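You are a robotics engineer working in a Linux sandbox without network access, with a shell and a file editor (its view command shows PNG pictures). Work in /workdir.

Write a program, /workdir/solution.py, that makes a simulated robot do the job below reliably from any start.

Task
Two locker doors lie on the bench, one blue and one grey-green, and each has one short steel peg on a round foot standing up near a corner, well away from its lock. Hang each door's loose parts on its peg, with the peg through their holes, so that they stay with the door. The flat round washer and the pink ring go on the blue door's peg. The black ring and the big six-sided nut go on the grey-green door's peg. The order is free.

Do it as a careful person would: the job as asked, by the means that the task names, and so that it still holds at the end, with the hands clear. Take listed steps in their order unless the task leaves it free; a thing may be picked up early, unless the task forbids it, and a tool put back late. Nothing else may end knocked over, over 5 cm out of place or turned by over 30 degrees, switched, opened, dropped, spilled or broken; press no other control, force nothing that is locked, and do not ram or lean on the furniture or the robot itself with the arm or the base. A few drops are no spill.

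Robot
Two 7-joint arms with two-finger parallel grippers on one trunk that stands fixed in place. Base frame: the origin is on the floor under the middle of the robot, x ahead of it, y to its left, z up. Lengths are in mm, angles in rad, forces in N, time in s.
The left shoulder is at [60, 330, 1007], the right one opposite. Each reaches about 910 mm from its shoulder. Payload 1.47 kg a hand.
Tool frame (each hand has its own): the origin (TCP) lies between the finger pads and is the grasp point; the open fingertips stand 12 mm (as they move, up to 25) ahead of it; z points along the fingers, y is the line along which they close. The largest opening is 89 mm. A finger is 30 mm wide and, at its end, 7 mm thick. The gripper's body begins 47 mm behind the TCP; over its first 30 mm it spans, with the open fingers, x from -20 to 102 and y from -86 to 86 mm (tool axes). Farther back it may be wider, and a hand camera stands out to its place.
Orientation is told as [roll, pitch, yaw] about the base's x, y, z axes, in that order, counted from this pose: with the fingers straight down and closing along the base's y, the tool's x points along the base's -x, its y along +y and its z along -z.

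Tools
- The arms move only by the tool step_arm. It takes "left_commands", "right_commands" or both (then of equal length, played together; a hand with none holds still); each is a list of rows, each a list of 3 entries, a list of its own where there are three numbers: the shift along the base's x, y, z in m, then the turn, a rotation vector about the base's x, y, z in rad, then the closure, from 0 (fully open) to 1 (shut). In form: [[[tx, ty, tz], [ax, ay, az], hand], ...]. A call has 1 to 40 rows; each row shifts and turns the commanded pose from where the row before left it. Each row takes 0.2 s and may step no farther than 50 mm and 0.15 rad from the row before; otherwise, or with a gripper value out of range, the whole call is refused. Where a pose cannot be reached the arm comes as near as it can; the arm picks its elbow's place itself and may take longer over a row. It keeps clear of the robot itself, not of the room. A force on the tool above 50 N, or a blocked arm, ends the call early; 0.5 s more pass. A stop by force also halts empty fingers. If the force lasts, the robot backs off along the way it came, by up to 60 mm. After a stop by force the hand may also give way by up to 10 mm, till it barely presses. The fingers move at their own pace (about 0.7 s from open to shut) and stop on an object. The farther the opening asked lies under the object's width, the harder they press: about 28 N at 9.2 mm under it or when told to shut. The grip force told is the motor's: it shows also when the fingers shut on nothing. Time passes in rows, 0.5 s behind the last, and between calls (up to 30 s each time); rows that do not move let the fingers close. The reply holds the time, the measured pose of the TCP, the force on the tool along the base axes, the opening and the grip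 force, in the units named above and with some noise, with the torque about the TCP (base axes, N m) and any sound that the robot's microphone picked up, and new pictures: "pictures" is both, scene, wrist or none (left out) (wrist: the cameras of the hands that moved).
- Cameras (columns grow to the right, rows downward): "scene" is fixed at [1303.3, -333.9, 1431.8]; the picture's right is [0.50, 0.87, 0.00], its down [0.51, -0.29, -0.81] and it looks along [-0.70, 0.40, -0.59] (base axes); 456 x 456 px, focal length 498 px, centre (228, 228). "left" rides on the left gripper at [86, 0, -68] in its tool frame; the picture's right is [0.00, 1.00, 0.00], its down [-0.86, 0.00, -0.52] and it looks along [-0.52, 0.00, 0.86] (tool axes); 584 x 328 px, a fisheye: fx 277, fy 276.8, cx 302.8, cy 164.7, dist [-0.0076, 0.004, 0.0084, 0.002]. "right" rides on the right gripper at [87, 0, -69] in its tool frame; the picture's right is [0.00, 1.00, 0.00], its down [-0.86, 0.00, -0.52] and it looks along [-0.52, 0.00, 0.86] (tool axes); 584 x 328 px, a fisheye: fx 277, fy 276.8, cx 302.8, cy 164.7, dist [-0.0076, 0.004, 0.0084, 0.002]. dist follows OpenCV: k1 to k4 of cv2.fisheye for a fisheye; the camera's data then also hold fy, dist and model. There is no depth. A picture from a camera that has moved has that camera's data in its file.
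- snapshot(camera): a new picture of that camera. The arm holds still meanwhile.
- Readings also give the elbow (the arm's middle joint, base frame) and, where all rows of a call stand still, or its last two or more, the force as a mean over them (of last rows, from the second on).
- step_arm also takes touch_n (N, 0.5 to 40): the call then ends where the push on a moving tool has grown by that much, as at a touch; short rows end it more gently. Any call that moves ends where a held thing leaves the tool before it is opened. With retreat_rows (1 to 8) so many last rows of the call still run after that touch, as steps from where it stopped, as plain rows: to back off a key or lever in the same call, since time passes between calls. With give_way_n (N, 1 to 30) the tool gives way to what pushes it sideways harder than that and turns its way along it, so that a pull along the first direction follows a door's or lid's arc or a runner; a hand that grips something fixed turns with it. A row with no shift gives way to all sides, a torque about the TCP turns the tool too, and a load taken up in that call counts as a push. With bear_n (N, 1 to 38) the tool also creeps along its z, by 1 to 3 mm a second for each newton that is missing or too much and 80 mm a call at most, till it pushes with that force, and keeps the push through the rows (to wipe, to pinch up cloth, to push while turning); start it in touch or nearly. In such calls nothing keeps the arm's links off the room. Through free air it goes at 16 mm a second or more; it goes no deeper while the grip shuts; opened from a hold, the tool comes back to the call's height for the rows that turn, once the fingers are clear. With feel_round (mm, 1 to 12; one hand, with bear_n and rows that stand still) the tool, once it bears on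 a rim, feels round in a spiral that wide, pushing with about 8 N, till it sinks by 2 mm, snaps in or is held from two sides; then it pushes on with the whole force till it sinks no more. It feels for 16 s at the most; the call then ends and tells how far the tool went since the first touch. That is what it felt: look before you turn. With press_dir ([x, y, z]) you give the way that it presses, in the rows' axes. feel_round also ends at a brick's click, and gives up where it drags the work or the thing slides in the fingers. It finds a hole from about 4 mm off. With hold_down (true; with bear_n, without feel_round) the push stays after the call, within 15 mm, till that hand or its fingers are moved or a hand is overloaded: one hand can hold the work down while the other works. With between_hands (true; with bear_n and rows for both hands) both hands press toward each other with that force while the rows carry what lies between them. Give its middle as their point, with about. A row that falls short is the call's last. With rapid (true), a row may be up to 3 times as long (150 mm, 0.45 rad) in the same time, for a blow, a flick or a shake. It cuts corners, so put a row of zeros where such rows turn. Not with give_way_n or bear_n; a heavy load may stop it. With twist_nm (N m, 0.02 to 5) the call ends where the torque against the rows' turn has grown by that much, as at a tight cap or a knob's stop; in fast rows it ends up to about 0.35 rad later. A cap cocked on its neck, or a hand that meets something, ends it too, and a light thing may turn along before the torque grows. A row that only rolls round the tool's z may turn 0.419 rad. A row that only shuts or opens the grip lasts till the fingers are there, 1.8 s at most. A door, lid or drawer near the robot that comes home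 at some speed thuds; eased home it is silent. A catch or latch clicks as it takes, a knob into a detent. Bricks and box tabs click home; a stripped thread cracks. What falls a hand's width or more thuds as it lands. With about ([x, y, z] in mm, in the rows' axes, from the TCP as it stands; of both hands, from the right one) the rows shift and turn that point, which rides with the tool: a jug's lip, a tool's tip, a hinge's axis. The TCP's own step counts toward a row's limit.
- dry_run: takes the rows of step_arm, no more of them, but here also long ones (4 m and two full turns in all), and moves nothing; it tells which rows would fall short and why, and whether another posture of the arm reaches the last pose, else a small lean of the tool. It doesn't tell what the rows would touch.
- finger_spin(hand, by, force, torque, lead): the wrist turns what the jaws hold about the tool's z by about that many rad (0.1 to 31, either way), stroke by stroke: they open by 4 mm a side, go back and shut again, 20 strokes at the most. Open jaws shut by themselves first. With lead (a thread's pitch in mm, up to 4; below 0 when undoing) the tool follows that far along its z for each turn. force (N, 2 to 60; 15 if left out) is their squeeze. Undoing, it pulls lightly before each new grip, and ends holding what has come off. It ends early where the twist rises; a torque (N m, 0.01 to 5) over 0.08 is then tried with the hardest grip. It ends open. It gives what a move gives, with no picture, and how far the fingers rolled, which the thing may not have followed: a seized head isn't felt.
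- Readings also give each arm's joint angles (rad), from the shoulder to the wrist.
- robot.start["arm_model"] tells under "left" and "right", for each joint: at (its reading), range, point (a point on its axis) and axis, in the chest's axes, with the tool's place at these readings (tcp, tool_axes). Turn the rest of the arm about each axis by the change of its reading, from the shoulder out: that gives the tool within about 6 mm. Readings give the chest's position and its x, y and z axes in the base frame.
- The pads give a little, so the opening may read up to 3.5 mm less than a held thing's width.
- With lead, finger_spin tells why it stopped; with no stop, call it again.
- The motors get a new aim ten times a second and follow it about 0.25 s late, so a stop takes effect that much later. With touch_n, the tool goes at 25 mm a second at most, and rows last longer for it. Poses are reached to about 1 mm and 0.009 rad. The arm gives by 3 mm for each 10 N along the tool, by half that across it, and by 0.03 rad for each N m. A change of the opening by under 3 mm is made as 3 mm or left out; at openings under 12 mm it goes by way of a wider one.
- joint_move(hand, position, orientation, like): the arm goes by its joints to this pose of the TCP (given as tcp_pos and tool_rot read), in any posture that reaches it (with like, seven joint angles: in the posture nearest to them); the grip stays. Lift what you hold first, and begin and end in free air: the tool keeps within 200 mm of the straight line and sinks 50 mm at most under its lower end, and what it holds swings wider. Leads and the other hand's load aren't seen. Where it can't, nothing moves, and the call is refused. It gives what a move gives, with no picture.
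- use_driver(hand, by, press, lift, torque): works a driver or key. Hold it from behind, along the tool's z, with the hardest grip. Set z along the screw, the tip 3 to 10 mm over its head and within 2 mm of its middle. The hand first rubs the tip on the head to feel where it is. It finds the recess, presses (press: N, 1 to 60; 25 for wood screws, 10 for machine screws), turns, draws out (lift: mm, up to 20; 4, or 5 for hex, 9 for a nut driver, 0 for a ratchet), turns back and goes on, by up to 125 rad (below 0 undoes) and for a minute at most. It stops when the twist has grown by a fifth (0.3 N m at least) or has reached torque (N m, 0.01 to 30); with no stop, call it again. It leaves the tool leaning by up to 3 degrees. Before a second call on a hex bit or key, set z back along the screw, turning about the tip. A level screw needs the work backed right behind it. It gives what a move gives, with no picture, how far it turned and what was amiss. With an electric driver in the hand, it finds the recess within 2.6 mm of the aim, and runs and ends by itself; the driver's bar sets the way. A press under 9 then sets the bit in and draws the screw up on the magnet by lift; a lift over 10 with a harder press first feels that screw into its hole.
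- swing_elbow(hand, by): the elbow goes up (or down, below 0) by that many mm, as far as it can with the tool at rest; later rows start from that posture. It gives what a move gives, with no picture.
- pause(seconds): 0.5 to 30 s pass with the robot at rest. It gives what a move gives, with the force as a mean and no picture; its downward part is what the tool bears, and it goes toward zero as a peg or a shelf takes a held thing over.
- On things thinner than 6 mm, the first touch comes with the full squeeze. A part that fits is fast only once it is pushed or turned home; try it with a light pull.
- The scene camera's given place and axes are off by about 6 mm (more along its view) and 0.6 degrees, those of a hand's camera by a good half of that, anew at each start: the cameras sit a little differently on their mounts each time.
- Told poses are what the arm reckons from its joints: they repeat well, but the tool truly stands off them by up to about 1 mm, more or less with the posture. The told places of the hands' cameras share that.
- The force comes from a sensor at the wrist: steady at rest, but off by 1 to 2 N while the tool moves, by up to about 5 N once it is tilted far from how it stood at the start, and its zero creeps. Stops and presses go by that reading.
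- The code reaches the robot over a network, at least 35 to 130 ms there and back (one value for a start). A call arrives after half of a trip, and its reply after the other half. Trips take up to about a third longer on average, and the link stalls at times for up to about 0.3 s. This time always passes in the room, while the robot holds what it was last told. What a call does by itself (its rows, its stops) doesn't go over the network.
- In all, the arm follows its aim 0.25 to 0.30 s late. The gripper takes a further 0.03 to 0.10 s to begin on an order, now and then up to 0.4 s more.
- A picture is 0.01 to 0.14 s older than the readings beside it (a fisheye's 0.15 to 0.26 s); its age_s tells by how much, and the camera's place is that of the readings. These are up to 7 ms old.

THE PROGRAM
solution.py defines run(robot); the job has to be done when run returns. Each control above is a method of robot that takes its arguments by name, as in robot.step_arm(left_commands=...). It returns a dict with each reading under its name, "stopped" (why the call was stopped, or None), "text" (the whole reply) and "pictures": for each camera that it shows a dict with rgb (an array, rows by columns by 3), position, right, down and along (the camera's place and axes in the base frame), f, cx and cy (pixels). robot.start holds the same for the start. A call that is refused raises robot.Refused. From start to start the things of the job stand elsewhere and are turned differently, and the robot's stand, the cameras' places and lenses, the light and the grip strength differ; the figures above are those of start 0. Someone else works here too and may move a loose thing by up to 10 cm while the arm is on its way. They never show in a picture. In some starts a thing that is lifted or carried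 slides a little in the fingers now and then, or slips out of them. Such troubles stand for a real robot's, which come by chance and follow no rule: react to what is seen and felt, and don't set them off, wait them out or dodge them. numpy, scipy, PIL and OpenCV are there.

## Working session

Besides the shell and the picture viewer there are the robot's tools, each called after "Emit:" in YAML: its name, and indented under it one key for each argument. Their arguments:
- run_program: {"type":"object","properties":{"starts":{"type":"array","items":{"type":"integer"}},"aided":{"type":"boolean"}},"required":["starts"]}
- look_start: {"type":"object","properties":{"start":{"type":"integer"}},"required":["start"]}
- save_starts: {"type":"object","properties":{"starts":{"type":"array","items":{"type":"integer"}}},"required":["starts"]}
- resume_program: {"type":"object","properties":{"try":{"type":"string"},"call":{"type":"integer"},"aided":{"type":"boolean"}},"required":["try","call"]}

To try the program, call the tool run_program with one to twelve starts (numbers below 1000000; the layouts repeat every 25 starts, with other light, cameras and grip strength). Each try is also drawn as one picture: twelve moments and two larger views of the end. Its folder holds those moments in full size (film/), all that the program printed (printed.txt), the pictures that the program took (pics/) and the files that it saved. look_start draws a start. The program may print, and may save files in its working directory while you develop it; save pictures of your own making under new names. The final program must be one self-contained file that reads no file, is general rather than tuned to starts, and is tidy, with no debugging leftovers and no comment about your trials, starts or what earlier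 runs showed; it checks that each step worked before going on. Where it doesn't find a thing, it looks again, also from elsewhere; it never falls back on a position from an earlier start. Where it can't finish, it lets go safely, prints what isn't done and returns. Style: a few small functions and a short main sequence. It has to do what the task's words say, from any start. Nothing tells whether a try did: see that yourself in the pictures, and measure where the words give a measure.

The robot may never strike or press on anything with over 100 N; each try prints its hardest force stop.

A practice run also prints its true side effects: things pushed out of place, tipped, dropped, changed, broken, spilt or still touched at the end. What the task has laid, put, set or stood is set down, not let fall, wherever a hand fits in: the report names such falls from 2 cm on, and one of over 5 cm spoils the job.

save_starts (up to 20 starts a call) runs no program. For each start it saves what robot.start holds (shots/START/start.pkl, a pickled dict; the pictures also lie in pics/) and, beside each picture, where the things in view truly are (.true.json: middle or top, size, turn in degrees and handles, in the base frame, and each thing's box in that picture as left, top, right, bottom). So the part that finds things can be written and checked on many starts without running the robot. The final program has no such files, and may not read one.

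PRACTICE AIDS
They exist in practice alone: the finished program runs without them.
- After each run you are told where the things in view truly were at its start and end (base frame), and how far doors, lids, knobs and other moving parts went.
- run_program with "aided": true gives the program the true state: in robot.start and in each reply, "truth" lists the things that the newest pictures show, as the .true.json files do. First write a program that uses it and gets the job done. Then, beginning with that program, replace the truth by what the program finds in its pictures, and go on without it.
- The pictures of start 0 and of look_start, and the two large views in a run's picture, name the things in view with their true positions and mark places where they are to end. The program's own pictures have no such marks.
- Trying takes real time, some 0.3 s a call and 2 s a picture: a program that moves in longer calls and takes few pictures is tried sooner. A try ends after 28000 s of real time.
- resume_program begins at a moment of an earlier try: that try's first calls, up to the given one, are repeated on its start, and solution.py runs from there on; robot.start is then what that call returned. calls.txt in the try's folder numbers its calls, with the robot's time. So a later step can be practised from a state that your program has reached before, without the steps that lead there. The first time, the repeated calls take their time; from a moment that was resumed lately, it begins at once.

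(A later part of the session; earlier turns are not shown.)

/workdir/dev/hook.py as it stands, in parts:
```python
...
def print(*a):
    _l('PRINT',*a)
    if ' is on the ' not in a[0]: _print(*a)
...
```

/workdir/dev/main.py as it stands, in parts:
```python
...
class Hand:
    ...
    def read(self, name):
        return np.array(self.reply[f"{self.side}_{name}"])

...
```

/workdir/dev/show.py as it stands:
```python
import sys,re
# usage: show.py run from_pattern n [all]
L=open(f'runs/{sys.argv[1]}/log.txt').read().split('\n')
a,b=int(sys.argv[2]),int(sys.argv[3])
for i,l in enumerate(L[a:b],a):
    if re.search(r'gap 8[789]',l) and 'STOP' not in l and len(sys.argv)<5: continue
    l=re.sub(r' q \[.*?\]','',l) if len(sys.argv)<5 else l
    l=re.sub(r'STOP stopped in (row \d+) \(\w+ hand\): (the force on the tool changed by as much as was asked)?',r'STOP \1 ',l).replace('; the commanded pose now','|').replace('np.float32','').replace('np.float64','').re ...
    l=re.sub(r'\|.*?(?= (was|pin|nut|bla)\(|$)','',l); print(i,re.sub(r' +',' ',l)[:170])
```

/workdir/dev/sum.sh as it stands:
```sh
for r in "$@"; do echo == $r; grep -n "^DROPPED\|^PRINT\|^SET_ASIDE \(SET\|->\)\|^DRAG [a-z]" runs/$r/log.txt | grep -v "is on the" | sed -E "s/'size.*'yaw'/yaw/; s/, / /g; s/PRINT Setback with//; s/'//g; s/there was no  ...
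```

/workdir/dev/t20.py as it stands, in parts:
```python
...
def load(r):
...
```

```bash
cd /workdir && python3 dev/show.py 020_start50 0 80 all; cat runs/020_start50/printed.txt; tail -8 runs/020_start50/calls.txt | cut -c1-300
```

```text
0  2.2 l tcp [450.9 519.9 1019.7] rot [-0.0 0.0 -0.0] gap 88.8 F [0.3 -0.4 0.5] q [1.1 -0.7 -1.2 2.0 -0.7 1.5 -3.1] 
1  5.2 l tcp [449.1 520.8 1019.7] rot [0.0 0.0 1.58] gap 88.8 F [-0.1 0.1 0.1] q [0.8 -0.4 -1.1 2.0 -0.4 1.3 -1.7] 
2  8.2 l tcp [450.1 519.7 1019.9] rot [0.0 -0.0 -3.14] gap 88.8 F [-0.1 0.0 0.0] q [0.5 -0.2 -0.9 2.0 -0.2 1.3 -0.3] 
3  11.0 r tcp [449.9 -520.2 1020.4] rot [0.0 0.0 0.0] gap 88.8 F [0.2 0.7 0.2] q [1.2 -0.8 -1.2 2.0 -0.7 1.5 -3.0] 
4  14.0 r tcp [449.5 -520.3 1020.8] rot [-0.01 0.0 -1.57] gap 88.8 F [0.1 0.0 -0.2] q [0.9 -0.4 -1.2 2.0 -0.4 1.3 -1.7] 
5  16.9 r tcp [449.7 -520.5 1019.5] rot [0.0 -0.0 3.14] gap 88.8 F [0.2 0.5 -0.4] q [0.6 -0.3 -0.9 2.0 -0.2 1.3 -0.3] 
6  18.8 r tcp [452.2 -478.8 968.2] rot [0.0 0.5 2.78] gap 88.8 F [0.0 0.1 -0.6] q [0.2 -0.6 -0.6 2.7 -0.6 0.5 0.5] 
7  20.2 r tcp [451.9 -479.5 968.8] rot [0.0 0.5 2.78] gap 88.8 F [0.1 0.1 -0.3] q [0.2 -0.6 -0.6 2.6 -0.6 0.5 0.5] PIC0 
8  22.2 r tcp [651.1 -382.3 968.7] rot [-0.0 0.5 3.05] gap 88.8 F [0.3 0.1 -0.1] q [0.6 0.2 -0.7 2.1 0.2 0.4 -0.2] 
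9  23.6 r tcp [650.6 -381.9 968.6] rot [-0.0 0.5 3.05] gap 88.8 F [0.3 0.1 -0.3] q [0.6 0.2 -0.7 2.1 0.2 0.4 -0.2] PIC1 
10  25.4 r tcp [450.6 -284.4 968.8] rot [0.01 0.5 -3.02] gap 88.8 F [0.3 -0.1 -0.5] q [0.5 -0.6 -0.4 2.7 -0.5 0.5 0.4] 
11  26.8 r tcp [450.6 -284.2 968.6] rot [0.01 0.5 -3.02] gap 88.8 F [0.3 0.1 -0.1] q [0.5 -0.6 -0.4 2.7 -0.5 0.5 0.4] PIC2 
12  30.2 r tcp [850.1 -281.5 970.6] rot [-0.01 0.5 -3.08] gap 88.8 F [0.1 0.3 -0.1] q [0.3 0.9 -0.5 1.0 0.5 0.9 -0.2] 
13  32.4 r tcp [850.0 -281.8 969.4] rot [-0.01 0.5 -3.08] gap 88.8 F [0.4 0.5 -0.1] q [0.3 0.9 -0.5 1.0 0.5 0.9 -0.2] PIC3 
14  34.3 r tcp [651.0 -182.1 968.2] rot [0.0 0.5 -2.9] gap 88.8 F [0.6 0.2 -0.2] q [0.9 0.2 -0.7 2.0 0.3 0.5 -0.2] 
15  35.7 r tcp [651.3 -182.4 968.0] rot [0.0 0.5 -2.9] gap 88.8 F [0.1 0.3 -0.1] q [0.9 0.2 -0.7 2.0 0.3 0.5 -0.2] PIC4 
16  37.7 r tcp [454.1 -84.9 969.8] rot [0.0 0.5 -2.58] gap 88.8 F [0.3 0.7 0.0] q [1.0 -0.3 -0.5 2.5 -0.4 0.4 0.3] 
17  39.1 r tcp [454.7 -85.5 969.4] rot [0.0 0.5 -2.58] gap 88.8 F [0.1 0.2 -0.3] q [1.0 -0.3 -0.5 2.5 -0.4 0.4 0.3] PIC5 
18  41.8 r tcp [833.3 -84.7 964.5] rot [-0.0 0.6 -2.83] gap 88.8 F [0.5 0.1 -0.5] q [0.6 0.9 -0.5 1.0 0.6 0.7 -0.2] 
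19  43.2 r tcp [833.4 -84.3 965.4] rot [-0.0 0.6 -2.84] gap 88.8 F [0.1 0.0 -0.4] q [0.6 0.9 -0.5 1.0 0.6 0.7 -0.2] PIC6 
20  44.1 r tcp [833.0 -85.0 990.3] rot [-0.0 0.6 -2.84] gap 88.8 F [0.1 0.3 -0.1] q [0.6 0.9 -0.5 0.9 0.5 0.8 -0.2] 
21  48.6 r tcp [449.2 -520.9 1019.2] rot [0.0 0.0 -3.14] gap 88.8 F [0.2 0.1 -0.3] q [0.5 -0.2 -0.9 2.1 -0.2 1.3 -0.3] 
22  52.6 l tcp [652.7 48.4 970.3] rot [-0.0 0.5 2.7] gap 88.8 F [-0.7 0.3 0.1] q [0.9 0.4 -0.5 1.8 0.3 0.5 -0.2] 
23  54.8 l tcp [652.5 46.9 969.1] rot [-0.0 0.5 2.7] gap 88.8 F [-0.6 0.6 -0.1] q [0.9 0.4 -0.5 1.8 0.3 0.5 -0.2] PIC7 
24  56.7 l tcp [452.8 153.1 969.2] rot [-0.0 0.51 2.71] gap 88.8 F [-0.4 -0.1 -0.2] q [0.8 -0.5 -0.4 2.6 -0.4 0.4 0.3] 
25  58.1 l tcp [453.2 153.0 969.3] rot [-0.0 0.5 2.71] gap 88.8 F [-0.2 0.2 0.0] q [0.8 -0.5 -0.4 2.6 -0.4 0.4 0.3] PIC8 
26  60.8 l tcp [841.5 149.3 967.2] rot [0.0 0.54 2.92] gap 88.8 F [-0.6 0.8 -0.5] q [0.5 0.9 -0.5 0.9 0.5 0.8 -0.2] 
27  62.2 l tcp [841.9 149.1 967.4] rot [0.0 0.55 2.92] gap 88.8 F [-0.5 0.2 -0.2] q [0.5 0.9 -0.5 0.9 0.5 0.8 -0.2] PIC9 
28  64.8 l tcp [651.5 247.9 968.9] rot [0.0 0.5 3.01] gap 88.8 F [-0.6 0.1 -0.3] q [0.9 0.2 -0.7 2.1 0.3 0.4 -0.2] 
29  67.0 l tcp [650.9 248.7 969.2] rot [0.0 0.5 3.01] gap 88.8 F [-0.5 0.2 -0.1] q [0.9 0.2 -0.7 2.1 0.3 0.4 -0.2] PIC10 
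30  69.5 l tcp [450.1 348.8 969.4] rot [-0.0 0.5 -3.1] gap 88.8 F [-0.3 0.4 0.1] q [0.5 -0.7 -0.6 2.7 -0.7 0.6 0.5] 
31  70.9 l tcp [450.1 348.8 969.4] rot [-0.0 0.5 -3.1] gap 88.8 F [-0.2 0.4 0.2] q [0.5 -0.7 -0.6 2.7 -0.7 0.6 0.5] PIC11 
32  74.7 l tcp [851.2 348.8 968.6] rot [0.0 0.5 -3.11] gap 88.8 F [-0.2 0.2 -0.1] q [0.3 0.9 -0.6 0.9 0.6 0.9 -0.3] 
33  76.9 l tcp [851.1 348.7 969.4] rot [0.0 0.5 -3.11] gap 88.8 F [-0.4 -0.2 0.0] q [0.3 0.9 -0.6 0.9 0.6 0.9 -0.3] PIC12 
34  78.8 l tcp [650.2 449.3 968.5] rot [0.0 0.51 -2.94] gap 88.8 F [-0.4 0.5 -0.1] q [0.7 0.3 -1.0 2.0 0.4 0.5 -0.3] 
35  80.2 l tcp [650.3 449.2 968.6] rot [-0.0 0.5 -2.94] gap 88.8 F [-0.5 0.0 0.0] q [0.7 0.3 -1.0 2.0 0.4 0.5 -0.3] PIC13 
36  82.2 l tcp [454.3 545.5 968.9] rot [-0.0 0.5 -2.65] gap 88.8 F [0.2 0.6 -0.2] q [0.4 -0.6 -0.9 2.5 -0.8 0.6 0.6] 
37  83.6 l tcp [454.3 546.0 969.4] rot [0.0 0.5 -2.65] gap 88.8 F [0.1 0.3 -0.1] q [0.4 -0.6 -0.9 2.5 -0.8 0.6 0.6] PIC14 
38 LIKELY_PLACES peg
39 LIKELY_PLACES -> [[625.0 7.0 795.0] [750.0 -324.0 795.0] [751.0 146.0 795.0] [689.0 -121.0 795.0]]
40 CALIBRATE [750.63 145.98 795.0]
41  89.1 l tcp [661.1 121.8 878.1] rot [-0.0 0.35 2.09] gap 88.8 F [-0.6 0.3 -0.1] q [2.6 -0.8 -2.1 1.7 -0.6 0.8 -0.4] 
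42  91.2 l tcp [661.0 122.1 876.9] rot [0.0 0.34 2.09] gap 88.8 F [-0.7 0.3 0.0] q [2.6 -0.8 -2.1 1.7 -0.6 0.8 -0.4] PIC15 
43  92.8 l tcp [813.7 216.4 871.1] rot [0.0 0.46 2.08] gap 88.8 F [-0.6 0.3 0.0] q [2.8 -1.2 -2.1 0.8 -0.6 1.1 -0.8] 
44  94.2 l tcp [813.6 216.4 871.4] rot [0.0 0.46 2.08] gap 88.8 F [-1.0 0.4 0.0] q [2.8 -1.2 -2.1 0.8 -0.6 1.1 -0.8] PIC16 
45  96.2 l tcp [746.7 148.2 868.5] rot [-0.0 0.05 2.88] gap 88.8 F [0.0 0.3 -0.1] q [3.1 -1.1 -2.3 0.8 -0.8 1.4 0.3] 
46  97.6 l tcp [746.5 147.8 868.5] rot [-0.0 0.05 2.88] gap 88.8 F [-0.1 0.4 0.0] q [3.1 -1.1 -2.3 0.8 -0.8 1.4 0.3] PIC17 
47  99.0 l tcp [709.6 157.1 864.6] rot [0.0 0.6 2.88] gap 88.8 F [-0.5 0.5 -0.2] q [2.7 -0.7 -2.3 1.8 -1.2 0.4 0.8] 
48  100.4 l tcp [710.4 157.0 864.6] rot [0.0 0.6 2.88] gap 88.8 F [-0.9 0.7 0.2] q [2.7 -0.7 -2.3 1.8 -1.2 0.4 0.8] PIC18 
49  102.4 l tcp [762.7 64.5 869.6] rot [0.0 0.47 -2.7] gap 88.8 F [-0.3 0.5 0.1] q [3.1 -1.3 -1.8 1.0 -1.6 1.4 1.4] 
50  103.3 l tcp [764.1 62.6 870.4] rot [0.0 0.47 -2.68] gap 88.8 F [0.3 0.1 0.3] q [3.1 -1.4 -1.6 1.0 -1.9 1.6 1.4] 
51  104.1 l tcp [764.1 62.4 870.7] rot [0.0 0.47 -2.68] gap 88.8 F [-0.1 0.0 0.4] q [3.1 -1.4 -1.6 1.0 -1.9 1.6 1.4] 
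52 CALIBRATE SETBACK the left hand fell short of its goal
53 PRINT Stopping: the left hand fell short of its goal.
54 LET_GO
55  105.3 l tcp [764.1 62.4 870.6] rot [0.0 0.47 -2.68] gap 88.8 F [0.0 0.2 0.3] q [3.1 -1.4 -1.6 1.0 -1.9 1.6 1.4] 
56  106.1 l tcp [764.1 62.4 870.7] rot [0.0 0.47 -2.68] gap 88.8 F [0.0 0.3 0.2] q [3.1 -1.4 -1.6 1.0 -1.9 1.6 1.4] 
57 LET_GO -> None
58 PRINT The washer is NOT seen on the blue door's peg.
59 PRINT The pink ring is NOT seen on the blue door's peg.
60 PRINT The nut is NOT seen on the grey-green door's peg.
61 PRINT The black ring is NOT seen on the grey-green door's peg.
Stopping: the left hand fell short of its goal.
The washer is NOT seen on the blue door's peg.
The pink ring is NOT seen on the blue door's peg.
The nut is NOT seen on the grey-green door's peg.
The black ring is NOT seen on the grey-green door's peg.
TRUE washer [-32, 238] z780 t0 | pink ring [-130, -137] z780 t0 | nut [-62, 205] z780 t0 | black ring [96, 160] z780 t0
45 97.6 s step_arm
46 99.0 s step_arm
47 100.4 s step_arm
48 102.4 s step_arm
49 103.3 s step_arm
50 104.1 s step_arm
51 105.3 s step_arm
52 106.1 s step_arm
```

```bash
cd /workdir && cat > dev/post.py <<'E'
import re,glob,sys
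for f in sorted(sum([glob.glob(f'runs/{p}*/log.txt') for p in sys.argv[1:]],[])):
    prev={}; out=[]
    for i,l in enumerate(open(f)):
        m=re.match(r'\s+([\d.]+) ([lr]) tcp (\[.*?\]) rot (\[.*?\]).* q (\[.*?\])',l)
        if not m: continue
        q=eval(m[5]); s=m[2]; bad=abs(q[0])>2.2
        if bad and s in prev and not prev[s][0]: out.append(f"   {i} {s} {prev[s][1]} -> {[round(x) for x in eval(m[3])]} yaw{eval(m[4])[2]} {q}")
        prev[s]=(bad,f"{[round(x) for x in eval(m[3])]} yaw{eval(m[4])[2]} {q}")
    n=open(f).read().count('fell short')
    if out or n: print(f,n); print('\n'.join(out[:4]))
E
python3 dev/post.py 019 020 016 | head -70; python3 - <<'E'
import pickle,glob
f=glob.glob('/workdir/shots/*/start.pkl')[0]
s=pickle.load(open(f,'rb'))
for side in ('left','right'): print(side, s['arm_model'][side]['range'])
E
```

```text
runs/016_start36/log.txt 0
   49 l [454, 546, 969] yaw-2.64 [1.8, 0.5, -2.3, 2.5, 0.7, 0.5, -0.5] -> [581, 141, 877] yaw2.08 [2.5, -0.4, -2.2, 2.1, -0.2, 0.5, -0.7]
   119 l [712, 478, 882] yaw-2.98 [2.1, -1.0, -1.9, 1.6, -1.1, 1.0, 0.5] -> [735, 434, 860] yaw-2.99 [2.5, -1.2, -2.0, 1.0, -1.0, 1.4, 0.4]
   156 l [664, 462, 882] yaw-3.0 [1.9, -0.9, -1.9, 1.8, -1.1, 0.9, 0.6] -> [683, 418, 859] yaw-3.0 [2.3, -1.0, -2.0, 1.4, -0.9, 1.3, 0.5]
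   188 l [640, 293, 882] yaw3.0 [2.1, -0.9, -1.8, 1.9, -1.1, 0.9, 0.6] -> [654, 247, 859] yaw1.5 [2.4, -1.1, -1.8, 1.5, -1.1, 1.4, -0.9]
runs/016_start41/log.txt 0
   49 l [453, 546, 968] yaw-2.64 [0.4, -0.5, -0.9, 2.5, -0.8, 0.6, 0.6] -> [512, 87, 877] yaw1.94 [2.3, -0.4, -1.8, 2.3, -0.3, 0.5, -0.6]
   188 l [607, 297, 855] yaw3.09 [2.2, -1.0, -1.8, 1.8, -1.0, 1.3, 0.6] -> [552, 118, 853] yaw2.74 [2.5, -1.0, -1.7, 1.9, -1.0, 1.3, 0.6]
   251 l [450, 520, 1021] yaw-3.14 [1.3, -1.0, -1.2, 2.0, -0.9, 1.7, 0.3] -> [552, 21, 890] yaw2.66 [2.6, -0.9, -1.7, 1.9, -1.2, 1.0, 0.8]
runs/016_start42/log.txt 0
   51 l [526, 128, 878] yaw2.03 [2.1, -0.5, -1.8, 2.3, -0.4, 0.5, -0.5] -> [689, 206, 876] yaw2.02 [2.5, -0.8, -2.1, 1.6, -0.5, 0.9, -0.7]
   128 l [620, 510, 854] yaw-2.84 [2.0, -1.0, -1.9, 1.6, -0.9, 1.3, 0.5] -> [590, 195, 852] yaw-2.83 [2.4, -0.9, -1.9, 1.8, -0.9, 1.2, 1.1]
   167 l [590, 243, 903] yaw2.89 [2.0, -0.8, -1.6, 2.1, -1.1, 0.9, 0.6] -> [589, 193, 889] yaw3.09 [2.4, -0.8, -1.8, 1.8, -0.8, 1.2, 0.7]
runs/016_start43/log.txt 0
   107 l [450, 520, 1021] yaw-3.14 [1.7, 0.3, -2.2, 2.0, 0.2, 1.3, -0.6] -> [634, 184, 883] yaw2.96 [2.5, -0.5, -2.2, 1.9, -0.7, 0.7, 0.6]
   147 l [552, 121, 969] yaw2.74 [1.7, -0.3, -1.3, 2.3, -0.5, 0.5, 0.4] -> [630, 158, 969] yaw2.85 [2.3, -0.3, -2.0, 2.0, -0.6, 0.5, 0.4]
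   154 l [550, 197, 969] yaw2.87 [1.4, -0.3, -1.1, 2.4, -0.6, 0.5, 0.4] -> [646, 163, 883] yaw2.94 [2.6, -0.6, -2.2, 1.9, -0.7, 0.7, 0.6]
   546 l [451, 348, 970] yaw-3.1 [0.7, -0.8, -0.7, 2.7, -0.8, 0.7, 0.6] -> [850, 351, 969] yaw-3.11 [2.7, -1.0, -2.4, 0.9, -0.8, 0.9, 0.3]
runs/019_start27/log.txt 0
   71 l [451, 446, 969] yaw-2.85 [0.4, -0.7, -0.7, 2.7, -0.8, 0.6, 0.6] -> [563, 126, 877] yaw2.04 [2.3, -0.5, -1.9, 2.1, -0.4, 0.6, -0.5]
   442 r [450, -520, 1020] yaw3.14 [0.9, -0.4, -1.1, 2.0, -0.4, 1.3, -0.1] -> [850, -273, 918] yaw-3.01 [2.9, -1.1, -2.3, 0.8, -0.8, 1.1, 0.2]
   854 r [543, -221, 968] yaw-2.92 [1.2, -0.3, -1.0, 2.4, -0.6, 0.5, 0.4] -> [650, -269, 893] yaw-2.97 [2.3, -0.5, -2.2, 1.9, -0.7, 0.7, 0.4]
   884 r [594, -327, 858] yaw-3.13 [2.2, -0.4, -2.1, 2.2, -0.6, 0.5, 0.5] -> [652, -324, 859] yaw-3.13 [2.3, -0.5, -2.3, 2.0, -0.7, 0.6, 0.5]
runs/019_start44/log.txt 0
   71 l [452, 446, 969] yaw-2.85 [0.3, -0.6, -0.6, 2.7, -0.7, 0.6, 0.5] -> [576, 125, 877] yaw2.05 [2.4, -0.5, -2.1, 2.1, -0.3, 0.6, -0.6]
runs/019_start55/log.txt 0
   43 l [534, 157, 876] yaw2.09 [2.1, -0.5, -1.7, 2.3, -0.5, 0.6, -0.4] -> [691, 246, 877] yaw2.09 [2.4, -0.9, -2.1, 1.6, -0.6, 0.9, -0.7]
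   351 l [541, 323, 858] yaw3.13 [1.3, 0.2, -1.2, 2.4, 2.7, 0.1, -2.5] -> [541, 323, 991] yaw3.13 [2.7, 0.3, -2.5, 2.6, 1.1, 0.1, -0.8]
runs/020_start50/log.txt 2
   41 l [454, 546, 969] yaw-2.65 [0.4, -0.6, -0.9, 2.5, -0.8, 0.6, 0.6] -> [661, 122, 878] yaw2.09 [2.6, -0.8, -2.1, 1.7, -0.6, 0.8, -0.4]
runs/020_start52/log.txt 0
   41 l [454, 545, 968] yaw-2.64 [0.4, -0.5, -0.9, 2.5, -0.8, 0.6, 0.6] -> [563, 124, 877] yaw2.04 [2.3, -0.6, -1.9, 2.1, -0.5, 0.6, -0.5]
runs/020_start53/log.txt 0
   41 l [454, 546, 969] yaw-2.64 [0.4, -0.6, -0.9, 2.5, -0.8, 0.6, 0.6] -> [527, 48, 876] yaw1.88 [2.5, -0.6, -1.9, 2.1, -0.5, 0.6, -0.5]
runs/020_start57/log.txt 0
   41 l [454, 546, 969] yaw-2.65 [0.4, -0.6, -0.9, 2.5, -0.8, 0.6, 0.6] -> [528, 84, 876] yaw1.95 [2.3, -0.5, -1.9, 2.2, -0.5, 0.6, -0.5]
runs/020_start59/log.txt 0
   18 r [454, -86, 969] yaw-2.6 [-0.4, -0.5, 0.9, 2.5, 0.8, 0.5, -0.6] -> [834, -85, 965] yaw-2.83 [-2.5, -1.0, 2.4, 0.9, 0.8, 0.8, -0.3]
   41 l [454, 546, 969] yaw-2.64 [0.4, -0.5, -0.9, 2.5, -0.8, 0.6, 0.6] -> [526, 49, 877] yaw1.88 [2.5, -0.5, -1.9, 2.1, -0.4, 0.6, -0.5]
   81 r [547, -359, 876] yaw-2.49 [-2.2, -0.1, 2.1, 2.3, 0.6, 0.6, -1.3] -> [548, -359, 877] yaw-2.49 [-2.3, -0.1, 2.1, 2.3, 0.6, 0.6, -1.3]
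runs/020_start63/log.txt 0
   71 l [452, 446, 969] yaw-2.85 [0.3, -0.6, -0.6, 2.7, -0.7, 0.6, 0.5] -> [530, 92, 877] yaw1.96 [2.4, -0.4, -2.0, 2.2, -0.2, 0.5, -0.7]
runs/020_start69/log.txt 0
   71 l [452, 447, 969] yaw-2.85 [0.3, -0.6, -0.6, 2.7, -0.7, 0.6, 0.5] -> [580, 120, 876] yaw2.05 [2.5, -0.5, -2.1, 2.1, -0.3, 0.6, -0.6]
left [[-3.05433, 3.05433], [-2.02458, 2.05949], [-3.05433, 3.05433], [-0.05236, 3.15905], [-3.05433, 3.05433], [-1.65806, 3.10669], [-3.05433, 3.05433]]
right [[-3.05433, 3.05433], [-2.02458, 2.05949], [-3.05433, 3.05433], [-0.05236, 3.15905], [-3.05433, 3.05433], [-1.65806, 3.10669], [-3.05433, 3.05433]]
```

```bash
cd /workdir && bash dev/sum.sh 020_start53 020_start56 020_start63; python3 dev/show.py 020_start53 70 175
```

```text
== 020_start53
147: the washer: the washer is not where it was expected.
== 020_start56
128: the washer: the fingers did not get it.
171: the washer: the fingers did not get it.
199: the washer: the fingers did not get it.
== 020_start63
158: the washer: the fingers did not get it.
82  see 21 peg 0.89 [621.35 -413.24 795.0] d [2.0 0.5 0.0] ERR [1.3 3.8 0.0] tilt 0
83  see 22 peg 0.88 [621.1 -414.74 795.0] d [1.75 -1.0 0.0] ERR [1.1 2.3 0.0] tilt 0
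84  see 23 peg 0.83 [618.1 -413.99 795.0] d [-1.25 -0.25 0.0] ERR [-1.9 3.0 0.0] tilt 0
85  see 24 peg 0.89 [619.6 -414.24 795.0] d [0.25 -0.5 0.0] ERR [-0.4 2.8 0.0] tilt 0
86  see 25 peg 0.88 [616.85 -415.49 795.0] d [-2.5 -1.75 0.0] ERR [-3.2 1.5 0.0] tilt 0
87  see 26 peg 0.86 [617.1 -415.24 795.0] d [-2.25 -1.5 0.0] ERR [-2.9 1.8 0.0] tilt 0
88  see 21 peg 0.89 [619.79 -416.26 795.36] d [0.0 0.5 0.0] ERR [-0.2 0.7 0.4] tilt 0
89  see 22 peg 0.88 [619.79 -417.01 795.36] d [0.0 -0.25 0.0] ERR [-0.2 -0.0 0.4] tilt 0
90  see 23 peg 0.83 [619.29 -417.01 795.36] d [-0.5 -0.25 0.0] ERR [-0.7 -0.0 0.4] tilt 0
91  see 24 peg 0.89 [620.29 -417.01 795.36] d [0.5 -0.25 0.0] ERR [0.3 -0.0 0.4] tilt 0
92  see 25 peg 0.88 [619.79 -417.01 795.36] d [0.0 -0.25 0.0] ERR [-0.2 -0.0 0.4] tilt 0
93  see 26 peg 0.86 [619.29 -416.51 795.36] d [-0.5 0.25 0.0] ERR [-0.7 0.5 0.4] tilt 0
94 CALIBRATE -> [619.78 -416.92 795.62]
95 MOUNT right [2.12 -1.2 -0.55 0.32 2.74 3.31]
96 LIKELY_PLACES pink ring
97 LIKELY_PLACES -> [[585.0 -251.0 792.0]]
98 LIKELY_PLACES black ring
99 LIKELY_PLACES -> [[930.0 -217.0 792.0] [701.0 151.0 792.0]]
100 LIKELY_PLACES washer
101 LIKELY_PLACES -> [[691.0 163.0 783.0] [505.0 -283.0 783.0]]
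102 LIKELY_PLACES nut
103 LIKELY_PLACES -> [[500.0 -287.0 793.0]]
106 INSPECT washer [690.78 162.77 783.0]
111  see 27 washer 0.91 [690.03 162.27 783.0] d [-0.75 -0.5 0.0] ERR [-1.0 0.3 0.0] tilt 0
112  see 28 washer 0.92 [690.28 162.52 783.0] d [-0.5 -0.25 0.0] ERR [-0.7 0.5 0.0] tilt 0
113  see 27 washer 0.91 [689.99 162.43 782.34] d [0.0 0.0 0.0] ERR [-1.0 0.4 -0.7] tilt 0
114  see 28 washer 0.92 [689.99 162.43 782.34] d [0.0 0.0 0.0] ERR [-1.0 0.4 -0.7] tilt 0
115 INSPECT -> [689.99 162.43 782.34]
116 PICK washer blue
117 PLAN_GRASP [689.99 162.43 782.34] [618.62 53.36 795.02]
118 PLAN_GRASP -> [689.99 162.43 804.74 -0.06 0.0]
120  156.0 l tcp [689.7 162.2 859.9] rot [-0.0 -0.0 3.08] gap 41.3 F [-0.1 0.7 -0.5] 
121  164.0 l tcp [689.7 161.9 804.3] rot [-0.0 -0.0 3.08] gap 41.3 F [-0.2 0.6 0.0] STOP row 37 was(691,162,780 y-142 t0)
122  165.4 l tcp [689.8 161.9 804.3] rot [-0.0 -0.0 3.08] gap 41.3 F [-0.1 0.5 -0.1] PIC29 was(691,162,780 y-142 t0)
123  166.2 l tcp [689.8 161.9 804.3] rot [-0.0 -0.0 3.08] gap 41.3 F [-0.2 0.6 -0.2] was(691,162,780 y-142 t0)
124  167.3 l tcp [690.2 161.7 805.0] rot [-0.0 0.0 3.08] gap 32.9 F [-0.1 0.0 1.5] was(691,162,780 y-143 t0)
125 LIFT
126  168.1 l tcp [689.5 162.2 806.9] rot [-0.0 -0.0 3.08] gap 32.9 F [-0.1 0.5 -0.4] was(690,162,782 y-143 t0)
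127  170.5 l tcp [689.9 161.5 832.8] rot [-0.0 -0.0 3.08] gap 32.9 F [-0.1 0.3 -0.6] was(691,162,808 y-143 t0)
128  171.5 l tcp [689.8 161.7 855.0] rot [-0.0 -0.0 3.08] gap 32.9 F [-0.4 0.6 -0.5] was(691,162,830 y-143 t0)
129 LIFT -> False
130 PICK -> [0.25 -0.66 21.8]
131 HANG washer [0.25 -0.66 21.8] blue
132  173.1 l tcp [566.0 78.7 852.7] rot [0.0 -0.01 2.69] gap 32.9 F [0.0 0.7 -0.4] was(567,78,827 y-165 t1)
133  174.5 l tcp [566.3 79.0 852.5] rot [0.0 -0.01 2.69] gap 32.9 F [-0.1 0.8 -0.7] PIC30 was(567,79,827 y-165 t1)
134  see 30 washer 0.71 [566.41 78.77 830.7] d [-0.25 -0.75 0.0] ERR [-0.6 -0.2 0.7] tilt 1
135  see 30 peg 0.92 [618.87 53.36 795.0] d [0.25 0.0 0.0] ERR [-1.1 0.4 0.0] tilt 0
136 LOWER_ONTO_PEG washer [0.35 0.12 21.8] [618.87 53.36 795.0]
137  175.7 l tcp [618.5 53.6 852.4] rot [0.0 0.0 2.68] gap 32.9 F [-0.1 0.3 -0.2] was(619,53,827 y-166 t1)
138  177.1 l tcp [618.6 53.4 852.7] rot [0.0 0.0 2.68] gap 32.9 F [-0.2 0.5 -0.5] PIC31 was(620,53,827 y-166 t1)
139  see 31 washer 0.71 [619.43 53.28 830.91] d [0.5 0.25 0.0] ERR [-0.6 0.3 -0.1] tilt 1
140  178.1 l tcp [618.3 53.8 844.3] rot [0.0 0.0 2.68] gap 32.9 F [0.0 0.5 -0.3] was(619,53,819 y-166 t1)
141  182.4 l tcp [618.4 49.9 825.2] rot [0.01 0.01 2.68] gap 16.1 F [-0.6 -2.7 3.5] STOP row 18 was(622,56,793 y-165 t10)
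142  183.8 l tcp [618.4 49.9 825.2] rot [0.01 0.01 2.68] gap 16.1 F [-0.6 -2.7 3.5] PIC32 was(622,56,793 y-165 t10)
143  see 32 washer FAILED around [619.31 49.64 803.41] [622.0 56.0 798.0]
144 LOWER_ONTO_PEG SETBACK the washer is not where it was expected
145 HANG SETBACK the washer is not where it was expected
146 PRINT Setback with the washer: the washer is not where it was expected.
147 LET_GO
148  185.1 l tcp [618.4 50.0 825.2] rot [0.01 0.01 2.68] gap 16.1 F [-0.5 -2.7 3.5] was(622,56,793 y-165 t10)
149  186.3 l tcp [615.8 54.7 846.4] rot [0.0 -0.01 2.68] gap 7.9 F [-1.8 2.4 -13.5] was(620,57,813 y-177 t5)
150 BARE_SPOT [615.8 54.7 846.4]
151 BARE_SPOT -> [559.33 181.0 828.0]
152  187.9 l tcp [589.9 106.3 856.7] rot [-0.0 0.01 2.01] gap 0.0 F [-0.2 1.2 -0.5] STOP row 6 the held thing left the tool; the commanded pose is now the measured one 
153 LET_GO -> None
154  189.3 l tcp [589.9 106.8 990.0] rot [-0.0 0.01 2.01] gap 0.0 F [-0.1 0.2 -0.5] 
155  191.6 l tcp [452.0 518.7 1020.6] rot [-0.01 0.0 3.14] gap 0.0 F [-0.4 0.6 -0.5] 
162 LIKELY_PLACES peg
163 LIKELY_PLACES -> [[595.0 86.0 795.0]]
164 INSPECT washer [587.93 110.61 783.0]
169  see 36 washer FAILED around [587.93 110.61 783.0] [600.0 84.0 796.0]
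170 INSPECT SETBACK the washer is not where it was expected
```

```bash
cd /workdir && grep -n "WORK_AROUND" runs/020_start53/log.txt; N=$(grep -n "HANG black" runs/020_start53/log.txt | head -1 | cut -d: -f1); python3 dev/show.py 020_start53 $N $((N+45))
```

```text
331:WORK_AROUND_NUT black ring [-3.86, -0.54, 19.72]
342:WORK_AROUND_NUT -> True
326  367.9 r tcp [553.8 -407.5 855.9] rot [-0.0 0.85 2.98] gap 35.5 F [-0.4 0.2 -0.6] bla(566,-409,827 y171 t1)
327  369.3 r tcp [554.2 -407.6 855.9] rot [-0.0 0.85 2.98] gap 35.5 F [-0.4 0.4 -0.1] PIC62 bla(566,-409,827 y171 t1)
328  see 62 black ring 0.65 [566.36 -408.9 839.95] d [3.75 -0.25 0.0] ERR [0.4 0.1 -0.1] tilt 1
329  see 62 nut 0.81 [619.78 -417.17 808.0] d [0.25 0.0 0.0] ERR [-0.2 -0.2 0.0] tilt 0
330 WORK_AROUND_NUT black ring [-3.86 -0.54 19.72]
331  371.1 r tcp [607.9 -415.5 855.6] rot [0.01 0.85 2.97] gap 35.5 F [-0.4 0.2 -0.1] bla(620,-418,827 y170 t0)
332  372.5 r tcp [607.8 -415.5 855.9] rot [0.01 0.85 2.97] gap 35.5 F [-0.4 0.1 0.1] PIC63 bla(620,-418,827 y170 t0)
333  see 63 black ring 0.6 [619.68 -417.67 839.95] d [-0.25 -0.5 0.0] ERR [-0.3 0.3 -0.0] tilt 0
334  373.7 r tcp [604.7 -428.5 852.1] rot [-0.36 0.82 2.7] gap 35.5 F [-0.4 0.2 -0.1] bla(618,-425,820 y170 t15)
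335  377.4 r tcp [605.2 -429.0 834.4] rot [-0.36 0.82 2.7] gap 35.5 F [-0.3 -0.1 0.2] STOP row 15 bla(618,-426,802 y170 t15) nut(620,-417,795 y171 t0)
336  381.0 r tcp [607.4 -419.6 835.1] rot [-0.36 0.82 2.7] gap 35.5 F [-0.6 -1.0 0.2] STOP row 15 bla(620,-417,803 y169 t15) nut(620,-415,795 y169 t0)
337  383.2 r tcp [608.3 -412.8 834.8] rot [0.0 0.86 2.97] gap 35.5 F [0.2 -2.4 1.8] bla(620,-415,806 y169 t1) nut(620,-415,795 y169 t0)
338  385.1 r tcp [608.2 -412.5 831.8] rot [0.01 0.86 2.97] gap 35.5 F [-3.0 -2.6 7.2] bla(620,-415,803 y169 t1) nut(620,-415,795 y169 t0)
339  385.9 r tcp [608.4 -413.0 831.3] rot [0.0 0.86 2.97] gap 35.5 F [-1.9 1.6 6.5] bla(621,-415,803 y170 t1) nut(621,-415,795 y170 t0)
340  388.6 r tcp [608.4 -413.7 826.9] rot [0.0 0.86 2.97] gap 35.5 F [-0.7 0.2 0.5] STOP row 10 bla(621,-416,798 y170 t1) nut(621,-416,795 y170 t0)
341 WORK_AROUND_NUT -> True
342  389.7 r tcp [607.8 -414.3 826.7] rot [0.0 0.85 2.98] gap 48.5 F [-0.3 0.2 0.0] bla(620,-416,798 y170 t1) nut(620,-416,795 y170 t0)
343  390.9 r tcp [607.4 -414.3 857.8] rot [0.0 0.85 2.98] gap 48.5 F [-0.2 0.1 0.1] 
344 HANG -> None
345 INSPECT black ring [620.8 -415.3 811.15]
350  see 64 black ring 0.8 [620.8 -415.3 811.15] d [0.0 0.0 0.0] ERR [0.8 0.7 0.2] tilt 1
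351  see 65 black ring 0.8 [620.3 -415.3 811.15] d [-0.5 0.0 0.0] ERR [0.3 0.7 0.2] tilt 1
352  see 64 black ring 0.81 [620.84 -415.29 811.31] d [0.25 0.0 0.0] ERR [0.8 0.7 0.3] tilt 1
353  see 65 black ring 0.8 [620.34 -415.29 811.31] d [-0.25 0.0 0.0] ERR [0.3 0.7 0.3] tilt 1
354 INSPECT -> [620.63 -415.29 811.46]
357 PRINT The washer is on the blue door's peg.
358 PRINT The pink ring is on the blue door's peg.
359 PRINT The nut is on the grey-green door's peg.
360 PRINT The black ring is on the grey-green door's peg.
```

```bash
cd /workdir && python3 dev/show.py 020_start56 104 232 | grep -v "  see" ; python3 dev/show.py 020_start63 145 160
```

```text
106 INSPECT washer [738.14 429.15 783.0]
115 INSPECT -> [737.97 428.35 781.83]
116 PICK washer blue
117 PLAN_GRASP [737.97 428.35 781.83] [637.92 193.05 794.65]
118 PLAN_GRASP -> [737.97 428.35 804.23 0.14 0.0]
120  156.2 l tcp [738.1 427.6 858.7] rot [0.0 0.01 -2.99] gap 40.9 F [-0.2 -0.3 -0.2] 
121  164.1 l tcp [737.6 428.4 804.2] rot [0.0 0.0 -2.99] gap 40.9 F [-0.5 -0.3 0.7] STOP row 36 
122  165.5 l tcp [737.8 428.4 804.2] rot [0.0 0.01 -2.99] gap 40.9 F [-0.2 -0.3 0.3] PIC29 
123  166.4 l tcp [737.8 428.4 804.2] rot [0.0 0.01 -2.99] gap 40.9 F [-0.3 -0.2 0.0] 
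124  167.6 l tcp [737.7 428.5 804.5] rot [0.0 0.0 -2.99] gap 0.0 F [-0.4 -0.3 0.7] 
125  168.9 l tcp [737.3 427.9 804.2] rot [0.0 0.0 -2.99] gap 40.9 F [-0.3 -0.2 0.6] 
126 PICK SETBACK the fingers did not get it
127 PRINT Setback with the washer: the fingers did not get it.
128 LET_GO
129  170.1 l tcp [737.4 428.1 804.3] rot [-0.0 0.0 -2.99] gap 40.9 F [-0.3 -0.3 0.2] 
130  171.5 l tcp [737.7 427.9 855.1] rot [-0.0 0.0 -2.99] gap 40.9 F [-0.4 -0.2 -0.4] 
131 LET_GO -> None
132  173.4 l tcp [736.5 428.3 989.7] rot [-0.0 0.0 -2.99] gap 40.9 F [-0.4 -0.1 0.1] 
133  177.0 l tcp [451.5 519.2 1020.1] rot [0.0 -0.0 3.14] gap 40.9 F [-0.3 -0.3 -0.1] 
134 INSPECT washer [732.83 427.19 783.0]
140 INSPECT SETBACK the washer is not where it was expected
147 LIKELY_PLACES washer [783.0 803.0 823.0]
148 LIKELY_PLACES -> [[679.0 462.0 783.0]]
149 INSPECT washer [678.61 462.49 783.0]
158 INSPECT -> [679.57 461.26 781.32]
159 PICK washer blue
160 PLAN_GRASP [679.57 461.26 781.32] [637.92 193.05 794.65]
161 PLAN_GRASP -> [679.57 461.26 803.72 0.21 0.0]
163  203.9 l tcp [679.4 461.8 859.1] rot [0.0 -0.0 -2.93] gap 41.2 F [-0.1 0.0 0.0] 
164  211.9 l tcp [679.3 461.6 804.1] rot [0.0 -0.0 -2.93] gap 41.2 F [-0.6 -0.3 0.5] STOP row 37 was(681,463,780 y-14 t0)
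165  213.4 l tcp [679.4 461.5 804.1] rot [0.0 -0.0 -2.93] gap 41.2 F [-0.3 0.0 0.2] PIC37 was(681,463,780 y-14 t0)
166  214.2 l tcp [679.4 461.5 804.1] rot [0.0 -0.0 -2.93] gap 41.2 F [-0.2 -0.3 0.1] was(681,463,780 y-14 t0)
167  215.8 l tcp [679.7 460.1 807.1] rot [0.0 -0.0 -2.93] gap 0.0 F [-0.8 -0.1 1.4] STOP row 1 the held thing left the tool; the commanded pose is now the measured one was(68
168  217.1 l tcp [679.7 460.1 807.0] rot [0.0 -0.0 -2.93] gap 40.9 F [0.0 -0.1 -0.1] was(680,474,780 y-13 t0)
169 PICK SETBACK the fingers did not get it
170 PRINT Setback with the washer: the fingers did not get it.
171 LET_GO
172  218.3 l tcp [679.8 460.1 807.2] rot [0.0 -0.0 -2.93] gap 40.9 F [-0.1 -0.3 -0.1] was(680,474,780 y-13 t0)
173  219.7 l tcp [680.2 459.7 855.2] rot [0.0 -0.0 -2.93] gap 40.9 F [-0.2 -0.2 -0.2] 
174 LET_GO -> None
175  221.3 l tcp [680.0 459.9 990.7] rot [0.0 -0.0 -2.93] gap 40.9 F [-0.3 -0.3 0.6] 
176  224.1 l tcp [450.9 520.3 1019.7] rot [0.0 0.0 3.14] gap 40.9 F [-0.4 -0.3 0.2] 
177 INSPECT washer [675.28 458.59 783.0]
186 INSPECT -> [678.91 472.73 782.47]
187 PICK washer blue
188 PLAN_GRASP [678.91 472.73 782.47] [637.92 193.05 794.65]
189 PLAN_GRASP -> [678.91 472.73 804.87 0.23 0.0]
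191  236.4 l tcp [679.3 473.1 860.5] rot [0.0 0.0 -2.92] gap 41.2 F [-0.4 -0.3 0.0] 
192  244.4 l tcp [679.5 473.4 804.1] rot [0.0 0.0 -2.92] gap 41.2 F [-0.1 -0.3 0.2] STOP row 37 was(680,474,780 y-13 t0)
193  245.8 l tcp [679.6 473.4 804.1] rot [0.0 0.0 -2.92] gap 41.2 F [-0.2 -0.3 -0.2] PIC40 was(680,474,780 y-13 t0)
194  246.7 l tcp [679.6 473.4 804.1] rot [0.0 0.0 -2.92] gap 41.2 F [-0.1 -0.4 -0.3] was(680,474,780 y-13 t0)
195  248.1 l tcp [679.8 473.4 807.2] rot [0.0 0.0 -2.92] gap 0.0 F [-0.5 -0.2 1.4] STOP row 1 the held thing left the tool; the commanded pose is now the measured one was(684
196  249.3 l tcp [679.9 473.5 806.9] rot [0.0 0.0 -2.92] gap 40.9 F [-0.4 0.0 0.7] was(685,462,780 y-14 t0)
197 PICK SETBACK the fingers did not get it
198 PRINT Setback with the washer: the fingers did not get it.
199 LET_GO
200  250.5 l tcp [679.9 473.6 806.9] rot [0.0 0.0 -2.92] gap 40.9 F [-0.4 -0.1 0.6] was(685,462,780 y-14 t0)
201  252.0 l tcp [679.9 474.0 855.5] rot [0.0 0.0 -2.92] gap 40.9 F [-0.2 0.1 -0.4] 
202 LET_GO -> None
203  253.5 l tcp [679.9 474.3 990.2] rot [0.0 0.0 -2.92] gap 40.9 F [-0.1 -0.3 0.2] 
204  257.8 l tcp [449.3 520.7 1020.1] rot [0.0 -0.0 -3.14] gap 40.9 F [0.0 -0.2 -0.1] 
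205 INSPECT washer [675.11 472.87 783.0]
214 INSPECT -> [684.26 460.42 782.49]
215 PICK washer blue
216 PLAN_GRASP [684.26 460.42 782.49] [637.92 193.05 794.65]
217 PLAN_GRASP -> [684.26 460.42 804.89 0.21 0.0]
219  268.5 l tcp [684.2 460.4 859.8] rot [0.0 0.0 -2.94] gap 41.2 F [-0.1 -0.3 -0.1] 
220  276.5 l tcp [684.8 460.4 804.1] rot [0.0 0.0 -2.94] gap 41.2 F [0.0 -0.2 0.5] STOP row 37 was(685,462,780 y-14 t0)
221  277.9 l tcp [684.9 460.4 804.1] rot [0.0 0.0 -2.94] gap 41.2 F [0.1 0.0 0.1] PIC43 was(685,462,780 y-14 t0)
222  278.8 l tcp [684.9 460.4 804.1] rot [0.0 0.0 -2.94] gap 41.2 F [0.0 -0.1 0.2] was(685,462,780 y-14 t0)
223  280.0 l tcp [685.1 460.1 805.2] rot [0.0 0.0 -2.94] gap 30.4 F [0.5 -0.2 1.2] was(686,461,780 y-11 t0)
224 LIFT
225  280.8 l tcp [684.7 460.4 806.9] rot [0.0 0.0 -2.94] gap 30.4 F [-0.2 -0.1 -0.4] was(685,461,782 y-11 t0)
226  283.2 l tcp [684.7 460.3 832.5] rot [0.0 0.0 -2.94] gap 30.4 F [-0.2 0.0 -0.4] was(686,461,807 y-11 t0)
227  284.3 l tcp [684.7 460.3 855.4] rot [0.0 0.0 -2.94] gap 30.4 F [0.0 -0.2 -0.6] was(685,461,830 y-11 t0)
228 LIFT -> False
229 PICK -> [0.84 -0.13 22.2]
230 HANG washer [0.84 -0.13 22.2] blue
231  286.3 l tcp [579.6 207.0 853.0] rot [-0.0 0.0 2.91] gap 30.4 F [0.0 0.1 -0.5] was(581,207,828 y-36 t0)
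145 INSPECT -> [636.71 447.26 781.42]
146 PICK washer blue
147 PLAN_GRASP [636.71 447.26 781.42] [618.57 101.95 794.78] []
148 PLAN_GRASP -> [636.71 447.26 803.82 0.2 0.0]
150  217.6 l tcp [636.8 447.5 858.4] rot [0.0 0.0 -2.94] gap 40.4 F [0.0 -0.2 0.0] 
151  225.5 l tcp [637.0 446.9 804.1] rot [0.0 0.0 -2.94] gap 40.4 F [-0.1 0.0 0.6] STOP row 37 
152  226.9 l tcp [637.1 447.0 804.1] rot [0.0 0.0 -2.94] gap 40.4 F [0.0 0.0 0.2] PIC41 
153  227.7 l tcp [637.1 447.0 804.1] rot [0.0 0.0 -2.94] gap 40.4 F [0.0 0.0 0.2] 
154  229.0 l tcp [637.0 447.0 804.4] rot [0.0 0.0 -2.94] gap 0.0 F [-0.2 -0.1 1.0] 
155  230.2 l tcp [637.0 446.4 804.5] rot [-0.0 0.0 -2.94] gap 40.4 F [-0.1 -0.2 0.0] 
156 PICK SETBACK the fingers did not get it
157 PRINT Setback with the washer: the fingers did not get it.
158 LET_GO
159  231.4 l tcp [637.0 446.6 804.5] rot [-0.0 0.0 -2.94] gap 40.4 F [-0.1 -0.2 0.3] 
```

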